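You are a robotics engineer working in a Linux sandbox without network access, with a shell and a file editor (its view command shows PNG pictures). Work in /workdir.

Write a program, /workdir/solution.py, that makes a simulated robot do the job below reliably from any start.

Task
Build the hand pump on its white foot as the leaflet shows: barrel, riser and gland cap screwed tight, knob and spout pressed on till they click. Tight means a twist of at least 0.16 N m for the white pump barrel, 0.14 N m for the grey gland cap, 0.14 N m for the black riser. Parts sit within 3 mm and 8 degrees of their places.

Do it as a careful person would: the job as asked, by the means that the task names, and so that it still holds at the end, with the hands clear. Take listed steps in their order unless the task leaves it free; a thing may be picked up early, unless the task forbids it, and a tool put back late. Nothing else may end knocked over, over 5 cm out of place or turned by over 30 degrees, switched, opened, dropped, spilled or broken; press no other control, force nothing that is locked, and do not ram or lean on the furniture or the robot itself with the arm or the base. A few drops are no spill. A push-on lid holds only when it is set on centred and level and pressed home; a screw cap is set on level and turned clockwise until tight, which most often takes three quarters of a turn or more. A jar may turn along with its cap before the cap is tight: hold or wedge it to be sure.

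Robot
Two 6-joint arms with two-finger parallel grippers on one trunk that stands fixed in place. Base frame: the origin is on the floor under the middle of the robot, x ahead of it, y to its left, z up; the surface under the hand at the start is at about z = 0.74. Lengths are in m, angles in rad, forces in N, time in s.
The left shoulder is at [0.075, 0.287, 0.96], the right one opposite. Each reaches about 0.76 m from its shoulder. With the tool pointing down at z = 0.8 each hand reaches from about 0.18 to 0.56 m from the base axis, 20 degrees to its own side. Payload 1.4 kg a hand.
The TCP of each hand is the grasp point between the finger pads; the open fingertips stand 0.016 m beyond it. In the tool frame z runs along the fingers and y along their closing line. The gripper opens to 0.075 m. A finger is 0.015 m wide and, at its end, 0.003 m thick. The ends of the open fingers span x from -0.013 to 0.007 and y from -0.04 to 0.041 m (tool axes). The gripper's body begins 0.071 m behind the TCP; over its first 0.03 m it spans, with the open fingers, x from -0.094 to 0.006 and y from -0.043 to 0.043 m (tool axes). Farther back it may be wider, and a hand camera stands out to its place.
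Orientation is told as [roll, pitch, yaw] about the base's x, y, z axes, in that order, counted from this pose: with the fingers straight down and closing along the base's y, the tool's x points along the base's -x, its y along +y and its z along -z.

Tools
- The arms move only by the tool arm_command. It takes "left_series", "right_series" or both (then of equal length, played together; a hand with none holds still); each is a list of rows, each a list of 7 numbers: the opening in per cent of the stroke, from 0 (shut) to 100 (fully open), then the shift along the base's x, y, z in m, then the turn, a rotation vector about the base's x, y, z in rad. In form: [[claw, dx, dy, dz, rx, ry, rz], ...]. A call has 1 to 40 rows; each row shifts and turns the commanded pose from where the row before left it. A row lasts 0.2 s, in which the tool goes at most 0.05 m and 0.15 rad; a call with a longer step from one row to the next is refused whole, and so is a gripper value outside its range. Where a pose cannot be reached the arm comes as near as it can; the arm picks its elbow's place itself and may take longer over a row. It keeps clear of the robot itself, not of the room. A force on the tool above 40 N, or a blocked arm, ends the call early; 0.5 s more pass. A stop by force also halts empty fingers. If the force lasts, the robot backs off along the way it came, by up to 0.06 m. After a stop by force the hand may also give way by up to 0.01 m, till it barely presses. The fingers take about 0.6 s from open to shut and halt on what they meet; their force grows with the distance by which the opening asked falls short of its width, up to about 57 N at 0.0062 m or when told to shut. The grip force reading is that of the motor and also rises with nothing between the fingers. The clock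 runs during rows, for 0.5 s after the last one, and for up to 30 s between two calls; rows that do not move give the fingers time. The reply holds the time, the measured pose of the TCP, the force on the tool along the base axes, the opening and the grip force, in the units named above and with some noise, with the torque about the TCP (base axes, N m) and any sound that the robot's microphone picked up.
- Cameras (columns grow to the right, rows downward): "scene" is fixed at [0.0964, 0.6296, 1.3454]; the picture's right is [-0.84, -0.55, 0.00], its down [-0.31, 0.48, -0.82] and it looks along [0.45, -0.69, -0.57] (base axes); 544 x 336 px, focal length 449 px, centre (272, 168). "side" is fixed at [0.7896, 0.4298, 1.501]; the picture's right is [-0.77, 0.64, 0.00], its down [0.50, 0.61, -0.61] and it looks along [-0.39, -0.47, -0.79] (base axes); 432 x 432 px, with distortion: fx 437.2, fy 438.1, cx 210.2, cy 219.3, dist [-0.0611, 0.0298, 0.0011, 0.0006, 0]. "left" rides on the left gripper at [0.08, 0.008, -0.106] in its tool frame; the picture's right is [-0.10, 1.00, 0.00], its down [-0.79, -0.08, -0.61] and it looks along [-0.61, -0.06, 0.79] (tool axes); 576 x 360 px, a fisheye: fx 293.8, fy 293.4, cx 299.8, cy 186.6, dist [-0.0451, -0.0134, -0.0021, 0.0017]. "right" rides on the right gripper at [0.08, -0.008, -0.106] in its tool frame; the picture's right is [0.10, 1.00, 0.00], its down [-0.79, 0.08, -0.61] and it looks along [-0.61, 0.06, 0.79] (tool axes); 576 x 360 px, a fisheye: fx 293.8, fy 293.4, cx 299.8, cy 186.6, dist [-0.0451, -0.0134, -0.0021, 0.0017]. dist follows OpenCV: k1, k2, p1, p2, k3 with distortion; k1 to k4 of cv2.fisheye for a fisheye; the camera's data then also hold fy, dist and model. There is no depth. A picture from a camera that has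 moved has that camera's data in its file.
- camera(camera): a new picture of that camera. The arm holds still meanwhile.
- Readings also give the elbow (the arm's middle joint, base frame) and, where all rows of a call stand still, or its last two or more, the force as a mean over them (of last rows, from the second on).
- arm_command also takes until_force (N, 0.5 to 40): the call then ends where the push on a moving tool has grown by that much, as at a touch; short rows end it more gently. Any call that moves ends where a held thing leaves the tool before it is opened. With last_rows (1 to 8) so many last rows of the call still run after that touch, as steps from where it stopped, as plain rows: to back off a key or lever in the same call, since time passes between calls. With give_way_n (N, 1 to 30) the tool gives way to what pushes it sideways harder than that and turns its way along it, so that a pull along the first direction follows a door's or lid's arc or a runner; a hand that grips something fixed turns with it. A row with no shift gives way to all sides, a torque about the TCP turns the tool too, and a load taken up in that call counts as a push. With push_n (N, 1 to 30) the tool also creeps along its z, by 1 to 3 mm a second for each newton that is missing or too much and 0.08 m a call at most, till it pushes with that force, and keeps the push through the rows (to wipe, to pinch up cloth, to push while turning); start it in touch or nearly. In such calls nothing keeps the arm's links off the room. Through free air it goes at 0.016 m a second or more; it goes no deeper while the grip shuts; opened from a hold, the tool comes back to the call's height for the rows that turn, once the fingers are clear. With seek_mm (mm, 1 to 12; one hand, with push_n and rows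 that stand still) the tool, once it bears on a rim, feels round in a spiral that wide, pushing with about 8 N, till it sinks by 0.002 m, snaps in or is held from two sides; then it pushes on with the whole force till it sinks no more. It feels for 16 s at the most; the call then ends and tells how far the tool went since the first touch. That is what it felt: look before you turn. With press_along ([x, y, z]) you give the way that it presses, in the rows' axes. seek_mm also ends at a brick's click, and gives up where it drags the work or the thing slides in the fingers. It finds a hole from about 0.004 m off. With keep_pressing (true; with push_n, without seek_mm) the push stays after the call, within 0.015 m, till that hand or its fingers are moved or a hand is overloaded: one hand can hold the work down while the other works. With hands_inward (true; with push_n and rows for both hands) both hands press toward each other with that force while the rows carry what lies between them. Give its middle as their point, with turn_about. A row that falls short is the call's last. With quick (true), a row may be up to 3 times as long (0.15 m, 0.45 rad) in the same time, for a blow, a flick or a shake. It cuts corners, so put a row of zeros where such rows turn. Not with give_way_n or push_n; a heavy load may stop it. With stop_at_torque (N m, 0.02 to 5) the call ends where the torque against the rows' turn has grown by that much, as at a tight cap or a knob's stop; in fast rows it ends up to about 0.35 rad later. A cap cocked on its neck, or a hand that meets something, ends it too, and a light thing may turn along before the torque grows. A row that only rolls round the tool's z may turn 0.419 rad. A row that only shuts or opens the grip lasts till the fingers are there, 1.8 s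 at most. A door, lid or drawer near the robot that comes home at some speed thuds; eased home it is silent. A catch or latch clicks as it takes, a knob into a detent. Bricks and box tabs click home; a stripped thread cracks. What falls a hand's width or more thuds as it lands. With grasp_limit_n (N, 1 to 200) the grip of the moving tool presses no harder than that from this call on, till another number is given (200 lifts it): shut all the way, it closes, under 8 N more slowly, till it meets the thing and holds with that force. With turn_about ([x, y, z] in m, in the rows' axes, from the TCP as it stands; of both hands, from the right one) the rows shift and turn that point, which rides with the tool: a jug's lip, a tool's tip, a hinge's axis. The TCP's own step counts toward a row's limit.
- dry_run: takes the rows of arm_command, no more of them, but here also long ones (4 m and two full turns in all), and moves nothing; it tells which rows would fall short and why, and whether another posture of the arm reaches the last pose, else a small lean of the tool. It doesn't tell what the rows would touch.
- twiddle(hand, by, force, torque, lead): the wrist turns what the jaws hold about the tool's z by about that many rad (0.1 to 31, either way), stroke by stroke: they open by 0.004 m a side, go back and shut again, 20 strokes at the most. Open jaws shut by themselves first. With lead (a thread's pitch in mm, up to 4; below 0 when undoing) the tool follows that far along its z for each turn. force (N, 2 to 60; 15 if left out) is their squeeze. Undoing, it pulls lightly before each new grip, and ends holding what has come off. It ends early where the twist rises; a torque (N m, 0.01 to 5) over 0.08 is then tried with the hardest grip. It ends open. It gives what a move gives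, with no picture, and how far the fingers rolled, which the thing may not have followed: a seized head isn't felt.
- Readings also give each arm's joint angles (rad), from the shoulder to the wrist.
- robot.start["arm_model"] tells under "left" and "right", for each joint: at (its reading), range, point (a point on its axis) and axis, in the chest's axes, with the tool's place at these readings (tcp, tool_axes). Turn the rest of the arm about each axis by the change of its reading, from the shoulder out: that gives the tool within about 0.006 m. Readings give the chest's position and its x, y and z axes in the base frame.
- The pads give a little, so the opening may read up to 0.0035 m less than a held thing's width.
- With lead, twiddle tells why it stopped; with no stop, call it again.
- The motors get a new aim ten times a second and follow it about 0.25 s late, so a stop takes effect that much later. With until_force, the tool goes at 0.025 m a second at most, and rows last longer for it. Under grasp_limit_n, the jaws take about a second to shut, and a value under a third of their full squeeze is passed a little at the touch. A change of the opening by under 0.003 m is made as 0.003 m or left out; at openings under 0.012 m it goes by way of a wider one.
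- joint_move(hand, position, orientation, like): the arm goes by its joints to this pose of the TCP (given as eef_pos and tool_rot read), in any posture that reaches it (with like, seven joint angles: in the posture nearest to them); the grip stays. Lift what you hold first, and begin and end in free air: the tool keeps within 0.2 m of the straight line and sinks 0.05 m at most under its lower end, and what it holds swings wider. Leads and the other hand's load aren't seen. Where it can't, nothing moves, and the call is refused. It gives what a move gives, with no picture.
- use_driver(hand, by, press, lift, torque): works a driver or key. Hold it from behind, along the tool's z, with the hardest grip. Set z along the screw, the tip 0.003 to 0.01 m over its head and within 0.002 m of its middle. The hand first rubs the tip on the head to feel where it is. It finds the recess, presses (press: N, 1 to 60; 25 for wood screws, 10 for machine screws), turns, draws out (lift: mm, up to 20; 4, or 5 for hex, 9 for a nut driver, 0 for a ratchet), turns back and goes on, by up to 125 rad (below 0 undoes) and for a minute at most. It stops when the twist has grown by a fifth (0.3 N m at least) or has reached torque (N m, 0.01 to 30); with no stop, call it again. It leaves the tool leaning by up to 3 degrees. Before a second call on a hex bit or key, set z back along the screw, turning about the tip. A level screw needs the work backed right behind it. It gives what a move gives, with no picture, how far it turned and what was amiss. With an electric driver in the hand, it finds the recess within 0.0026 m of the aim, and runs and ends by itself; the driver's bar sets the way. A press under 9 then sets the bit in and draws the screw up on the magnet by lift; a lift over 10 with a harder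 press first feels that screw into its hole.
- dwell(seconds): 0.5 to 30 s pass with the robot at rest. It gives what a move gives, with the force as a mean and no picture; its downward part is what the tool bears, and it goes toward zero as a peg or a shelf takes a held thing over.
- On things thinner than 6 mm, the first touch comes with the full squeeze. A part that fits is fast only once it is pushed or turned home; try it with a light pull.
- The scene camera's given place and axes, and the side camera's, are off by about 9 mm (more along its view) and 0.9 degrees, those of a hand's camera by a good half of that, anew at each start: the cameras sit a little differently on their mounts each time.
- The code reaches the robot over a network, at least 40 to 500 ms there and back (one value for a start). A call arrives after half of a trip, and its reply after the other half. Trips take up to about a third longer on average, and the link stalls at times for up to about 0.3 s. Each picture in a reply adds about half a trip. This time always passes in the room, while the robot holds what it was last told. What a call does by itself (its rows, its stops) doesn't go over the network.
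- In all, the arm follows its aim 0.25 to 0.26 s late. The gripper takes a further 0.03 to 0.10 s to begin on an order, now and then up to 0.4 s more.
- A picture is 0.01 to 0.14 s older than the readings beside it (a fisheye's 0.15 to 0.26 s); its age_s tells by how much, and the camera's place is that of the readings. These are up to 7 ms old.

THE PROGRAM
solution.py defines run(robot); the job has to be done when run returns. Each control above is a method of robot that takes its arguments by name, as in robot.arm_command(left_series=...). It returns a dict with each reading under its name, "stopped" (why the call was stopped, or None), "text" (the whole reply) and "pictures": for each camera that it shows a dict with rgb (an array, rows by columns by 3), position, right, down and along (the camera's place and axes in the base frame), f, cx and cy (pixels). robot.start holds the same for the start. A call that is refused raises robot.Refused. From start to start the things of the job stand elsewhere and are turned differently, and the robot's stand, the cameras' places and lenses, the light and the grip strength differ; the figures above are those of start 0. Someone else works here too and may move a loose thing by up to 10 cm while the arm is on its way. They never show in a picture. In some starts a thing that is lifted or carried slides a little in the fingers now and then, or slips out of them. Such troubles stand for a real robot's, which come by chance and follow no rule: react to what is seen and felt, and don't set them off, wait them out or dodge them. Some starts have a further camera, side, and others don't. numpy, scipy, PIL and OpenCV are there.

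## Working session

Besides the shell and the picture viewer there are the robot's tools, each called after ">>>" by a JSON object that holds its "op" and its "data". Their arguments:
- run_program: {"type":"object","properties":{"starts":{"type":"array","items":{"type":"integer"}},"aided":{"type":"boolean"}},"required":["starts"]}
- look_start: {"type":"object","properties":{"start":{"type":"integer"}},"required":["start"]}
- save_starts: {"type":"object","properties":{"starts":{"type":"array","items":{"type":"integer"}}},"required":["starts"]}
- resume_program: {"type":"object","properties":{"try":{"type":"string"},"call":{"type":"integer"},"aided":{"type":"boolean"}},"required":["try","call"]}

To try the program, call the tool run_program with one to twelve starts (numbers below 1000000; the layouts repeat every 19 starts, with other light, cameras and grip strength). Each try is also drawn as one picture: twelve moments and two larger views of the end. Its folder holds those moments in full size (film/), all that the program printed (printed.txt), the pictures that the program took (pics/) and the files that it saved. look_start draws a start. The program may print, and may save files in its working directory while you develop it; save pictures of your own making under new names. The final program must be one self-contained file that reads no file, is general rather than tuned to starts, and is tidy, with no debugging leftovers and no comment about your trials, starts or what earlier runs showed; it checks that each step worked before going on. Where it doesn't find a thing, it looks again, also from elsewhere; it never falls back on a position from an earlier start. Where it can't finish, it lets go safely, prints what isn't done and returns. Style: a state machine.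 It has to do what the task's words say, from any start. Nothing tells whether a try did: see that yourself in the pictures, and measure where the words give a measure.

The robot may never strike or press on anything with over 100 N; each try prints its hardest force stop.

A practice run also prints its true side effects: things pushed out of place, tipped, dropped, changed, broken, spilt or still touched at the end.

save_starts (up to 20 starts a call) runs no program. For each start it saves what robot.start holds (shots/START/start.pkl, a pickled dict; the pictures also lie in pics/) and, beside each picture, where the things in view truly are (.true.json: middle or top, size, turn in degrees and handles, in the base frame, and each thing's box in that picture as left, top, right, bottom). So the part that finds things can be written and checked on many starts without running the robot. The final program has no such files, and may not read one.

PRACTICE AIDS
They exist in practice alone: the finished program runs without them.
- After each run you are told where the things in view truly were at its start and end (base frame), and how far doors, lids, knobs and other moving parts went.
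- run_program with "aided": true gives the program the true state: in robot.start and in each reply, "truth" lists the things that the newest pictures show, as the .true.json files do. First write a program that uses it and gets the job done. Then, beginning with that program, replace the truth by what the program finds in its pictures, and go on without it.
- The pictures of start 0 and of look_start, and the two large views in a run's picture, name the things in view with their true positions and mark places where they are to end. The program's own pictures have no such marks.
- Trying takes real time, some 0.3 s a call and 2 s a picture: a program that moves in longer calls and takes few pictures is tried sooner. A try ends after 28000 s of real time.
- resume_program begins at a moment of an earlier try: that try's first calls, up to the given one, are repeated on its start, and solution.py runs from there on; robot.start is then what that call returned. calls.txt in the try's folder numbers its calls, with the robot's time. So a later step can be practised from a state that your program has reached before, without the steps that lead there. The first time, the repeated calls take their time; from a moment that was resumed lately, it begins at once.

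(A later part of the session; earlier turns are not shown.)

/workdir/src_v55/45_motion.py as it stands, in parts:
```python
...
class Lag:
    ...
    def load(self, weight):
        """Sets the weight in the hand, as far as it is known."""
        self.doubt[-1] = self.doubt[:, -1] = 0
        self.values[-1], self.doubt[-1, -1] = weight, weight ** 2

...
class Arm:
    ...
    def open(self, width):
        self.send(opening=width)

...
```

View /workdir/runs/061_start242/film.png

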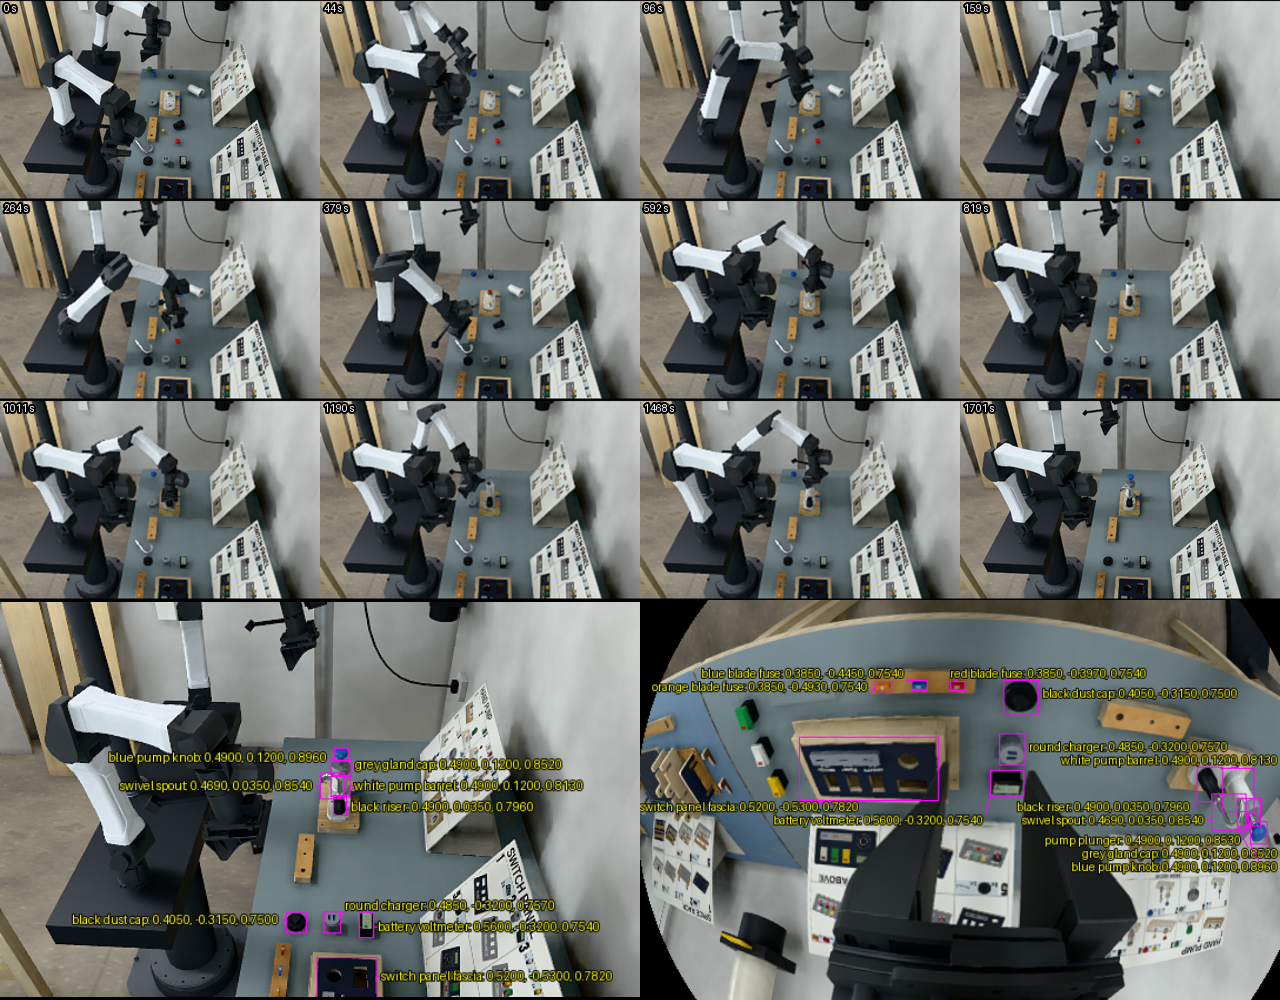

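>>> {"op": "run_program", "data": {"starts": [245,246,248,250,251,255,268]}}

```text
start 245: the program ran to its end; ended at 1824 s after 748 calls; force stops 0; side effects: none; picture: runs/062_start245/film.png
truly, at the start (base frame, m): green strainer middle [0.376, 0.023, 0.751], turned 49.0 degrees; red inlet valve middle [0.378, -0.145, 0.751], turned 141.0 degrees; yellow outlet valve middle [0.5, -0.168, 0.751], turned -163.0 degrees; pump plunger middle [0.569, 0.213, 0.782], turned -42.0 degrees; white pump barrel middle [0.397, 0.141, 0.764], turned 147.0 degrees; black riser middle [0.512, -0.263, 0.757], turned -166.0 degrees; grey gland cap middle [0.456, 0.243, 0.749], turned -149.0 degrees; blue pump knob middle [0.529, 0.147, 0.753], turned 165.0 degrees; swivel spout middle [0.329, -0.331, 0.748], turned 180.0 degrees; black dust cap middle [0.405, -0.415, 0.75], turned -90.0 degrees; round charger middle [0.485, -0.42, 0.757], turned -90.0 degrees; red blade fuse middle [0.385, -0.497, 0.754], turned -90.0 degrees; battery voltmeter middle [0.56, -0.42, 0.754], turned -90.0 degrees; leaflet middle [0.715, -0.013, 0.873], turned -89.0 degrees
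truly, at the end (base frame, m): green strainer middle [0.491, 0.019, 0.781], turned 59.0 degrees; red inlet valve middle [0.491, 0.019, 0.79], turned 141.0 degrees; yellow outlet valve middle [0.49, -0.065, 0.782], turned 150.0 degrees; pump plunger middle [0.49, 0.02, 0.853], turned -59.0 degrees; white pump barrel middle [0.49, 0.02, 0.813], turned -120.0 degrees; black riser middle [0.49, -0.065, 0.796], turned -75.0 degrees; grey gland cap middle [0.49, 0.02, 0.852], turned -167.0 degrees; blue pump knob middle [0.49, 0.02, 0.896], turned 150.0 degrees; swivel spout middle [0.469, -0.066, 0.854], turned -88.0 degrees; black dust cap middle [0.405, -0.415, 0.75], turned -90.0 degrees; red blade fuse middle [0.385, -0.497, 0.754], turned -90.0 degrees; round charger middle [0.485, -0.42, 0.757], turned -90.0 degrees; blue blade fuse middle [0.385, -0.545, 0.754], turned -90.0 degrees; battery voltmeter middle [0.56, -0.42, 0.754], turned -90.0 degrees; orange blade fuse middle [0.385, -0.593, 0.754], turned -90.0 degrees; switch panel fascia middle [0.52, -0.63, 0.782], turned -90.0 degrees

start 246: the program ran to its end; ended at 4683 s after 1184 calls; force stops 0; side effects: pump barrel on the floor; picture: runs/062_start246/film.png
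truly, at the start (base frame, m): green strainer middle [0.599, 0.203, 0.751], turned -91.0 degrees; red inlet valve middle [0.39, 0.09, 0.751], turned 148.0 degrees; yellow outlet valve middle [0.338, -0.045, 0.751], turned 162.0 degrees; pump plunger middle [0.616, 0.054, 0.782], turned 110.0 degrees; white pump barrel middle [0.57, 0.271, 0.764], turned -171.0 degrees; black riser middle [0.597, -0.201, 0.757], turned 54.0 degrees; grey gland cap middle [0.344, 0.362, 0.749], turned -62.0 degrees; blue pump knob middle [0.33, 0.057, 0.753], turned 140.0 degrees; swivel spout middle [0.506, -0.068, 0.748], turned 147.0 degrees; red blade fuse middle [0.385, -0.397, 0.754], turned -90.0 degrees; blue blade fuse middle [0.385, -0.445, 0.754], turned -90.0 degrees; orange blade fuse middle [0.385, -0.493, 0.754], turned -90.0 degrees; black dust cap middle [0.405, -0.315, 0.75], turned -90.0 degrees; round charger middle [0.485, -0.32, 0.757], turned -90.0 degrees; switch panel fascia middle [0.52, -0.53, 0.782], turned -90.0 degrees; battery voltmeter middle [0.56, -0.32, 0.754], turned -90.0 degrees
truly, at the end (base frame, m): green strainer middle [0.49, 0.119, 0.781], turned -102.0 degrees; red inlet valve middle [0.49, 0.12, 0.79], turned 118.0 degrees; yellow outlet valve middle [0.489, 0.035, 0.782], turned -125.0 degrees; pump plunger middle [0.616, 0.054, 0.782], turned 110.0 degrees; white pump barrel middle [0.694, 0.074, 0.024], turned 178.0 degrees; black riser middle [0.597, -0.201, 0.757], turned 54.0 degrees; grey gland cap middle [0.344, 0.362, 0.749], turned -62.0 degrees; blue pump knob middle [0.33, 0.057, 0.753], turned 140.0 degrees; swivel spout middle [0.506, -0.068, 0.748], turned 147.0 degrees; red blade fuse middle [0.385, -0.397, 0.754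], turned -90.0 degrees; blue blade fuse middle [0.385, -0.445, 0.754], turned -90.0 degrees; black dust cap middle [0.405, -0.315, 0.75], turned -90.0 degrees; orange blade fuse middle [0.385, -0.493, 0.754], turned -90.0 degrees; round charger middle [0.485, -0.32, 0.757], turned -90.0 degrees; switch panel fascia middle [0.52, -0.53, 0.782], turned -90.0 degrees; battery voltmeter middle [0.56, -0.32, 0.754], turned -90.0 degrees
Not done: white barrel, black riser, plunger, grey gland cap, blue knob, spout. Last trouble: it is no longer there.

start 248: the program ran to its end; ended at 2312 s after 865 calls; force stops 0; side effects: none; picture: runs/062_start248/film.png
truly, at the start (base frame, m): green strainer middle [0.468, 0.392, 0.751], turned -128.0 degrees; red inlet valve middle [0.42, -0.138, 0.751], turned 165.0 degrees; yellow outlet valve middle [0.438, 0.038, 0.751], turned 149.0 degrees; pump plunger middle [0.573, 0.293, 0.782], turned -99.0 degrees; white pump barrel middle [0.731, 0.104, 0.764], turned -118.0 degrees; black riser middle [0.603, -0.034, 0.757], turned -84.0 degrees; grey gland cap middle [0.472, 0.313, 0.749], turned -79.0 degrees; blue pump knob middle [0.471, 0.174, 0.753], turned -28.0 degrees; swivel spout middle [0.485, 0.121, 0.748], turned 32.0 degrees; blue blade fuse middle [0.485, -0.395, 0.754], turned -90.0 degrees; red blade fuse middle [0.485, -0.347, 0.754], turned -90.0 degrees; orange blade fuse middle [0.485, -0.443, 0.754], turned -90.0 degrees; black dust cap middle [0.505, -0.265, 0.75], turned -90.0 degrees; round charger middle [0.585, -0.27, 0.757], turned -90.0 degrees; switch panel fascia middle [0.62, -0.48, 0.782], turned -90.0 degrees; battery voltmeter middle [0.66, -0.27, 0.754],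 turned -90.0 degrees
truly, at the end (base frame, m): green strainer middle [0.591, 0.17, 0.781], turned -151.0 degrees; red inlet valve middle [0.591, 0.17, 0.79], turned 72.0 degrees; yellow outlet valve middle [0.59, 0.085, 0.782], turned 168.0 degrees; pump plunger middle [0.59, 0.169, 0.853], turned -122.0 degrees; white pump barrel middle [0.59, 0.17, 0.813], turned 61.0 degrees; black riser middle [0.59, 0.085, 0.796], turned 119.0 degrees; grey gland cap middle [0.59, 0.17, 0.852], turned -108.0 degrees; blue pump knob middle [0.59, 0.169, 0.896], turned -28.0 degrees; swivel spout middle [0.569, 0.085, 0.854], turned -91.0 degrees; blue blade fuse middle [0.485, -0.395, 0.754], turned -90.0 degrees; red blade fuse middle [0.485, -0.347, 0.754], turned -90.0 degrees; orange blade fuse middle [0.485, -0.443, 0.754], turned -90.0 degrees; black dust cap middle [0.505, -0.265, 0.75], turned -90.0 degrees; round charger middle [0.585, -0.27, 0.757], turned -90.0 degrees; switch panel fascia middle [0.62, -0.48, 0.782], turned -90.0 degrees; battery voltmeter middle [0.66, -0.27, 0.754], turned -90.0 degrees

start 250: the program ran to its end; ended at 1967 s after 781 calls; force stops 0; side effects: none; picture: runs/062_start250/film.png
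truly, at the start (base frame, m): green strainer middle [0.376, -0.067, 0.751], turned 143.0 degrees; red inlet valve middle [0.589, -0.035, 0.751], turned -145.0 degrees; yellow outlet valve middle [0.343, 0.118, 0.751], turned -17.0 degrees; pump plunger middle [0.424, 0.274, 0.782], turned -138.0 degrees; white pump barrel middle [0.523, 0.273, 0.764], turned -102.0 degrees; black riser middle [0.641, 0.043, 0.757], turned 151.0 degrees; grey gland cap middle [0.442, 0.174, 0.749], turned 51.0 degrees; blue pump knob middle [0.452, 0.334, 0.753], turned 0.0 degrees; swivel spout middle [0.522, -0.178, 0.748], turned 179.0 degrees; black dust cap middle [0.405, -0.365, 0.75], turned -90.0 degrees; round charger middle [0.485, -0.37, 0.757], turned -90.0 degrees; red blade fuse middle [0.385, -0.447, 0.754], turned -90.0 degrees; battery voltmeter middle [0.56, -0.37, 0.754], turned -90.0 degrees
truly, at the end (base frame, m): green strainer middle [0.49, 0.07, 0.781], turned 173.0 degrees; red inlet valve middle [0.49, 0.071, 0.79], turned -131.0 degrees; yellow outlet valve middle [0.49, -0.015, 0.782], turned -52.0 degrees; pump plunger middle [0.49, 0.07, 0.853], turned -167.0 degrees; white pump barrel middle [0.49, 0.07, 0.813], turned 156.0 degrees; black riser middle [0.49, -0.015, 0.796], turned -48.0 degrees; grey gland cap middle [0.49, 0.07, 0.852], turned 19.0 degrees; blue pump knob middle [0.49, 0.07, 0.896], turned -31.0 degrees; swivel spout middle [0.469, -0.016, 0.854], turned -88.0 degrees; black dust cap middle [0.405, -0.365, 0.75], turned -90.0 degrees; red blade fuse middle [0.385, -0.447, 0.754], turned -90.0 degrees; blue blade fuse middle [0.385, -0.495, 0.754], turned -90.0 degrees; round charger middle [0.485, -0.37, 0.757], turned -90.0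 degrees; orange blade fuse middle [0.385, -0.543, 0.754], turned -90.0 degrees; battery voltmeter middle [0.56, -0.37, 0.754], turned -90.0 degrees; switch panel fascia middle [0.52, -0.58, 0.782], turned -90.0 degrees

start 251: the program ran to its end; ended at 2133 s after 793 calls; force stops 0; side effects: none; picture: runs/062_start251/film.png
truly, at the start (base frame, m): green strainer middle [0.442, -0.293, 0.751], turned -146.0 degrees; red inlet valve middle [0.443, 0.001, 0.751], turned -95.0 degrees; yellow outlet valve middle [0.498, 0.075, 0.751], turned -94.0 degrees; pump plunger middle [0.565, 0.147, 0.782], turned 143.0 degrees; white pump barrel middle [0.745, 0.23, 0.764], turned 174.0 degrees; black riser middle [0.433, -0.195, 0.757], turned 48.0 degrees; grey gland cap middle [0.452, -0.058, 0.749], turned 177.0 degrees; blue pump knob middle [0.498, 0.158, 0.753], turned 85.0 degrees; swivel spout middle [0.508, -0.305, 0.748], turned -54.0 degrees; black dust cap middle [0.505, -0.415, 0.75], turned -90.0 degrees; round charger middle [0.585, -0.42, 0.757], turned -90.0 degrees; red blade fuse middle [0.485, -0.497, 0.754], turned -90.0 degrees; blue blade fuse middle [0.485, -0.545, 0.754], turned -90.0 degrees; battery voltmeter middle [0.66, -0.42, 0.754], turned -90.0 degrees
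truly, at the end (base frame, m): green strainer middle [0.59, 0.021, 0.781], turned -118.0 degrees; red inlet valve middle [0.589, 0.021, 0.79], turned -112.0 degrees; yellow outlet valve middle [0.59, -0.065, 0.782], turned -95.0 degrees; pump plunger middle [0.59, 0.02, 0.853], turned 131.0 degrees; white pump barrel middle [0.59, 0.02, 0.813], turned -121.0 degrees; black riser middle [0.59, -0.065, 0.796], turned -166.0 degrees; grey gland cap middle [0.59, 0.02, 0.852], turned 176.0 degrees; blue pump knob middle [0.59, 0.02, 0.896], turned 69.0 degrees; swivel spout middle [0.569, -0.066, 0.854], turned -89.0 degrees; black dust cap middle [0.505, -0.415, 0.75], turned -90.0 degrees; red blade fuse middle [0.485, -0.497, 0.754], turned -90.0 degrees; blue blade fuse middle [0.485, -0.545, 0.754], turned -90.0 degrees; round charger middle [0.585, -0.42, 0.757], turned -90.0 degrees; orange blade fuse middle [0.485, -0.593, 0.754], turned -90.0 degrees; battery voltmeter middle [0.66, -0.42, 0.754], turned -90.0 degrees; switch panel fascia middle [0.62, -0.63, 0.782], turned -90.0 degrees

start 255: the program ran to its end; ended at 2023 s after 835 calls; force stops 0; side effects: none; picture: runs/062_start255/film.png
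truly, at the start (base frame, m): green strainer middle [0.675, -0.072, 0.751], turned -156.0 degrees; red inlet valve middle [0.404, -0.047, 0.751], turned -62.0 degrees; yellow outlet valve middle [0.47, -0.305, 0.751], turned 154.0 degrees; pump plunger middle [0.342, -0.099, 0.782], turned 72.0 degrees; white pump barrel middle [0.561, -0.219, 0.764], turned -54.0 degrees; black riser middle [0.399, -0.293, 0.757], turned -45.0 degrees; grey gland cap middle [0.566, 0.104, 0.749], turned 116.0 degrees; blue pump knob middle [0.588, -0.048, 0.753], turned -118.0 degrees; swivel spout middle [0.377, -0.387, 0.748], turned -29.0 degrees; round charger middle [0.187, -0.428, 0.757], turned -135.0 degrees; battery voltmeter middle [0.24, -0.481, 0.754], turned -135.0 degrees; black dust cap middle [0.134, -0.368, 0.75], turned -135.0 degrees; leaflet middle [0.755, -0.296, 0.873], turned -128.0 degrees
truly, at the end (base frame, m): green strainer middle [0.502, -0.12, 0.781], turned -169.0 degrees; red inlet valve middle [0.503, -0.12, 0.79], turned -17.0 degrees; yellow outlet valve middle [0.442, -0.18, 0.782], turned 157.0 degrees; pump plunger middle [0.502, -0.12, 0.853], turned 89.0 degrees; white pump barrel middle [0.502, -0.12, 0.813], turned -158.0 degrees; black riser middle [0.442, -0.18, 0.796], turned -151.0 degrees; grey gland cap middle [0.502, -0.12, 0.852], turned 86.0 degrees; blue pump knob middle [0.502, -0.12, 0.896], turned -132.0 degrees; swivel spout middle [0.427, -0.165, 0.854], turned -136.0 degrees; battery voltmeter middle [0.24, -0.481, 0.754], turned -135.0 degrees; round charger middle [0.187, -0.428, 0.757], turned -135.0 degrees; black dust cap middle [0.134, -0.368, 0.75], turned -135.0 degrees; switch panel fascia middle [0.064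, -0.601, 0.782], turned -135.0 degrees; leaflet middle [0.268, -0.763, 0.873], turned -135.0 degrees; cable cleat middle [0.68, 0.58, 1.209], turned -115.0 degrees

start 268: the program ran to its end; ended at 2034 s after 745 calls; force stops 0; side effects: none; picture: runs/062_start268/film.png
truly, at the start (base frame, m): green strainer middle [0.589, 0.021, 0.751], turned 178.0 degrees; red inlet valve middle [0.538, -0.233, 0.751], turned 53.0 degrees; yellow outlet valve middle [0.297, -0.117, 0.751], turned 31.0 degrees; pump plunger middle [0.687, -0.165, 0.782], turned 155.0 degrees; white pump barrel middle [0.384, -0.055, 0.764], turned -128.0 degrees; black riser middle [0.394, -0.253, 0.757], turned -149.0 degrees; grey gland cap middle [0.527, 0.049, 0.749], turned -46.0 degrees; blue pump knob middle [0.659, 0.086, 0.753], turned 115.0 degrees; swivel spout middle [0.427, -0.345, 0.748], turned 101.0 degrees; round charger middle [0.187, -0.428, 0.757], turned -135.0 degrees; black dust cap middle [0.134, -0.368, 0.75], turned -135.0 degrees; battery voltmeter middle [0.241, -0.481, 0.754], turned -135.0 degrees; leaflet middle [0.626, -0.448, 0.873], turned -129.0 degrees
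truly, at the end (base frame, m): green strainer middle [0.502, -0.12, 0.781], turned 159.0 degrees; red inlet valve middle [0.503, -0.12, 0.79], turned 63.0 degrees; yellow outlet valve middle [0.442, -0.18, 0.782], turned -6.0 degrees; pump plunger middle [0.502, -0.12, 0.853], turned 161.0 degrees; white pump barrel middle [0.502, -0.12, 0.813], turned 119.0 degrees; black riser middle [0.442, -0.18, 0.796], turned -81.0 degrees; grey gland cap middle [0.502, -0.12, 0.852], turned -54.0 degrees; blue pump knob middle [0.502, -0.12, 0.896], turned 82.0 degrees; swivel spout middle [0.427, -0.165, 0.854], turned -136.0 degrees; battery voltmeter middle [0.241, -0.481, 0.754], turned -135.0 degrees; round charger middle [0.187, -0.428, 0.757], turned -135.0 degrees; leaflet middle [0.626, -0.448, 0.873], turned -129.0 degrees; black dust cap middle [0.134, -0.368, 0.75], turned -135.0 degrees; leaflet middle [0.268, -0.763, 0.873], turned -135.0 degrees; switch panel fascia middle [0.064, -0.601, 0.782], turned -135.0 degrees
```

```bash
cd /workdir && for d in runs/062_*; do echo $d $(wc -c < $d/printed.txt); done; grep -n "joint_move" runs/062_start246/calls.txt | head; ls runs/062_start246/pics/*.png | wc -l; awk '$4=="camera"{printf "%s:%d ",$1,$2}' runs/062_start246/calls.txt | cut -c1-900; echo; ls runs/062_start246/pics/*.png | xargs -n1 basename | head -80 | tr '\n' ' '; cat mont.py
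```

```text
runs/062_start245 0
runs/062_start246 117
runs/062_start248 0
runs/062_start250 0
runs/062_start251 0
runs/062_start255 0
runs/062_start268 0
248:248 861.7 s joint_move
249:249 862.9 s joint_move
490
3:6 5:9 7:13 9:17 11:21 13:25 15:31 17:39 19:48 21:55 23:64 25:71 27:75 29:79 31:85 33:89 36:97 38:101 40:104 42:108 44:112 46:116 48:122 50:130 52:139 54:144 56:149 58:155 60:161 62:167 64:173 66:181 69:222 72:227 76:236 78:245 88:269 90:277 92:289 97:300 102:310 104:319 114:342 116:351 119:365 122:370 128:390 130:393 132:398 135:410 137:447 142:459 147:469 150:509 158:539 162:547 169:573 171:577 173:580 175:588 177:620 180:626 184:635 186:665 194:693 198:702 202:711 204:730 212:752 216:761 220:769 223:783 225:788 233:806 235:813 237:834 241:842 246:852 253:870 255:876 257:883 259:892 261:897 264:913 267:929 269:937 271:945 273:955 275:965 277:973 279:979 281:988 283:997 285:1007 287:1012 289:1017 292:1029 294:1037 296:1046 299:1059 302:1075 304:1083 306:1089 308:1093 311:1105 313:1110 315:1115 317:1124 320:1136 322:1143 324:1155 326:1164 328:1172 330:1182 332:1191 334:1200 336:1211 338

000_left.png 000_right.png 000_scene.png 000_side.png 004_left.png 006_left.png 009_left.png 011_left.png 014_left.png 016_left.png 019_left.png 022_left.png 025_left.png 028_left.png 031_left.png 034_left.png 036_left.png 039_left.png 042_left.png 044_left.png 048_right.png 051_right.png 053_right.png 056_right.png 058_right.png 061_right.png 064_right.png 067_right.png 070_right.png 072_right.png 075_right.png 077_right.png 080_right.png 082_right.png 085_right.png 087_right.png 091_left.png 094_left.png 099_left.png 1001_left.png 1003_left.png 1005_left.png 1007_left.png 1009_left.png 1011_left.png 1013_left.png 1015_left.png 1017_left.png 1019_left.png 1021_left.png 1023_left.png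 1025_left.png 1027_left.png 1029_left.png 102_left.png 1032_right.png 1035_right.png 1037_right.png 1040_left.png 1043_right.png 1045_right.png 1048_left.png 1050_left.png 1052_left.png 1055_right.png 1058_left.png 1060_left.png 1062_left.png 1064_left.png 1066_left.png 1069_left.png 1071_left.png 1073_left.png 1076_left.png 1078_left.png 1082_right.png 1085_left.png 1087_left.png 1089_left.png 1091_left.png import sys,cv2,numpy as np,glob,os
# mont.py out cols scale rot files...
out,cols,sc,rot=sys.argv[1],int(sys.argv[2]),float(sys.argv[3]),int(sys.argv[4]);ims=[]
for f in sys.argv[5:]:
    im=cv2.imread(f)
    if rot and ('left' in f or 'right' in f): im=im[::-1,::-1]
    im=cv2.resize(im,(int(576*sc),int(360*sc)),interpolation=cv2.INTER_CUBIC if sc>1 else cv2.INTER_AREA);cv2.putText(im,os.path.basename(f)[:-4],(5,18),0,.6,(0,255,255),1);ims.append(im)
while len(ims)%cols: ims.append(ims[0]*0)
cv2.imwrite(out,np.vstack([np.hstack(ims[i:i+cols]) for i in range(0,len(ims),cols)]))xargs: basename: terminated by signal 13
```

View /workdir/runs/062_start246/film.png

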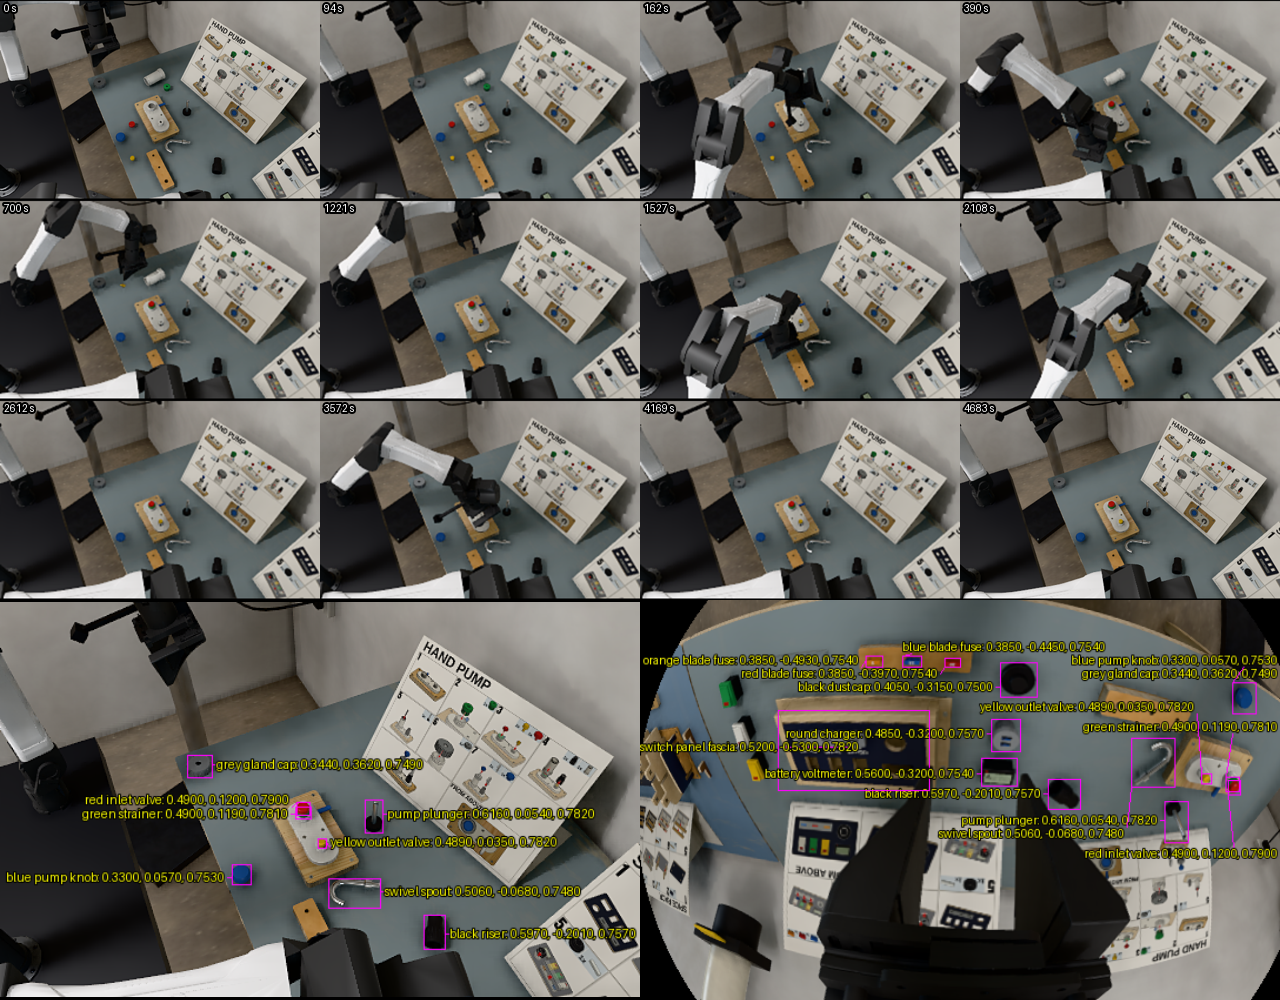

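```bash
cd /workdir && sed -n 228,262p runs/062_start246/calls.txt | tr '\n' ';'; echo; python - <<'E'
import glob,os,json
fs=sorted(glob.glob('runs/062_start246/pics/*.png'),key=lambda f:int(os.path.basename(f).split('_')[0]))[4:]
cams=[l.split() for l in open('runs/062_start246/calls.txt') if 'camera' in l]
sel=[(f,c) for f,c in zip(fs,cams) if 223<=int(c[0])<=261]
for f,c in sel: print(os.path.basename(f),c[:2],json.load(open(f[:-3]+'json'))['position'])
os.system('python mont.py v/a.png 3 0.9 1 '+' '.join(f for f,c in sel[2:11]))
E
```

```text
228 798.2 s arm_command;229 799.7 s arm_command;230 801.2 s arm_command;231 802.7 s arm_command;232 806.2 s arm_command;233 806.6 s camera;234 812.9 s arm_command;235 813.4 s camera;236 833.8 s arm_command;237 834.2 s camera;238 836.3 s arm_command;239 839.0 s arm_command;240 841.7 s arm_command;241 842.1 s camera;242 845.4 s arm_command;243 846.9 s arm_command;244 849.0 s arm_command;245 851.7 s arm_command;246 852.1 s camera;247 860.6 s arm_command;248 861.7 s joint_move;249 862.9 s joint_move;250 864.8 s arm_command;251 866.5 s arm_command;252 870.3 s arm_command;253 870.7 s camera;254 875.6 s arm_command;255 876.0 s camera;256 883.0 s arm_command;257 883.4 s camera;258 892.3 s arm_command;259 892.7 s camera;260 896.9 s arm_command;261 897.3 s camera;262 907.5 s arm_command;
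265_left.png ['223', '783.5'] [0.3652, 0.1037, 0.8167]
267_right.png ['225', '788.7'] [0.4286, -0.2002, 0.9174]
275_left.png ['233', '806.6'] [0.3227, 0.1265, 0.8243]
277_left.png ['235', '813.4'] [0.5239, 0.1792, 0.9266]
280_left.png ['237', '834.2'] [0.3817, 0.247, 0.8066]
284_left.png ['241', '842.1'] [0.405, 0.2516, 0.7892]
289_left.png ['246', '852.1'] [0.4189, 0.2552, 0.814]
296_left.png ['253', '870.7'] [0.514, 0.3214, 0.9379]
298_left.png ['255', '876.0'] [0.4657, 0.1226, 0.9515]
301_left.png ['257', '883.4'] [0.3416, 0.0717, 0.9073]
303_left.png ['259', '892.7'] [0.5617, 0.2551, 0.9489]
305_left.png ['261', '897.3'] [0.6219, 0.3692, 0.9145]
```

View /workdir/v/a.png

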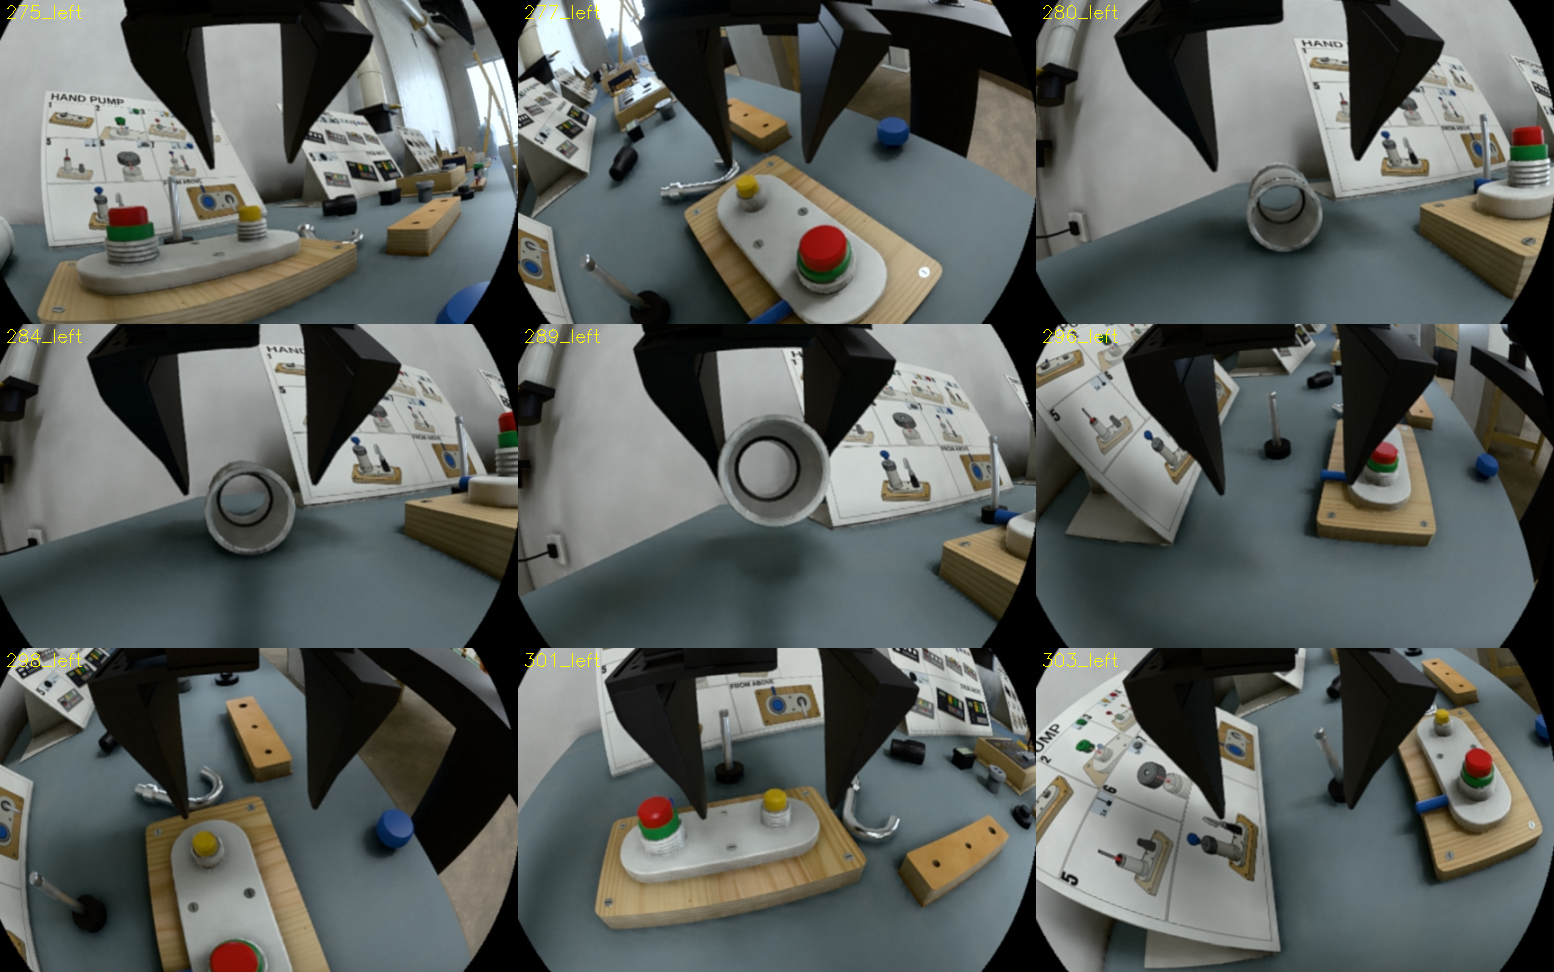

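```bash
cd /workdir && cmp solution.py final_v5.py && echo same && head -32 solution.py && grep -nE "(^|[^._a-z])open\(|pickle|imread|imwrite|sys\.path|truth|print\(|trial|TODO" solution.py | cut -c1-140; python -c "import solution; print(callable(solution.run))"
```

```text
same
"""Builds the hand pump on its foot.

The hand cameras measure everything by fitting the outlines of known shapes. The fixed foot
serves as the reference against which both arms are calibrated while they work. A state machine
takes each part through: find, plan, pick, (lay down and take anew), set in, fasten, check.
Units are m, rad, N and s. Poses are 4 x 4 matrices, often whole stacks of them.
"""
from contextlib import suppress
from copy import copy
from dataclasses import dataclass, field, replace
from itertools import product

import cv2
import numpy as np
from scipy import ndimage
from scipy.spatial import ConvexHull
from scipy.spatial.transform import Rotation

MM = 0.001
DEG = np.pi / 180
UP = np.array([0.0, 0.0, 1.0])
TABLE_Z = 0.74
HANDS = ("left", "right")
SIDE = {"left": 1, "right": -1}
TOOL_DOWN = np.diag([-1.0, 1.0, -1.0])


class Trouble(Exception):
    """A step didn't work out."""


# ---------------------------------------------------------------------------- geometry
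1081:    def open(self, width):
2306:            print(f"Not done: {', '.join(part.name for part in self.todo)}. Last trouble: {self.troubles[-1]}.")
True
```

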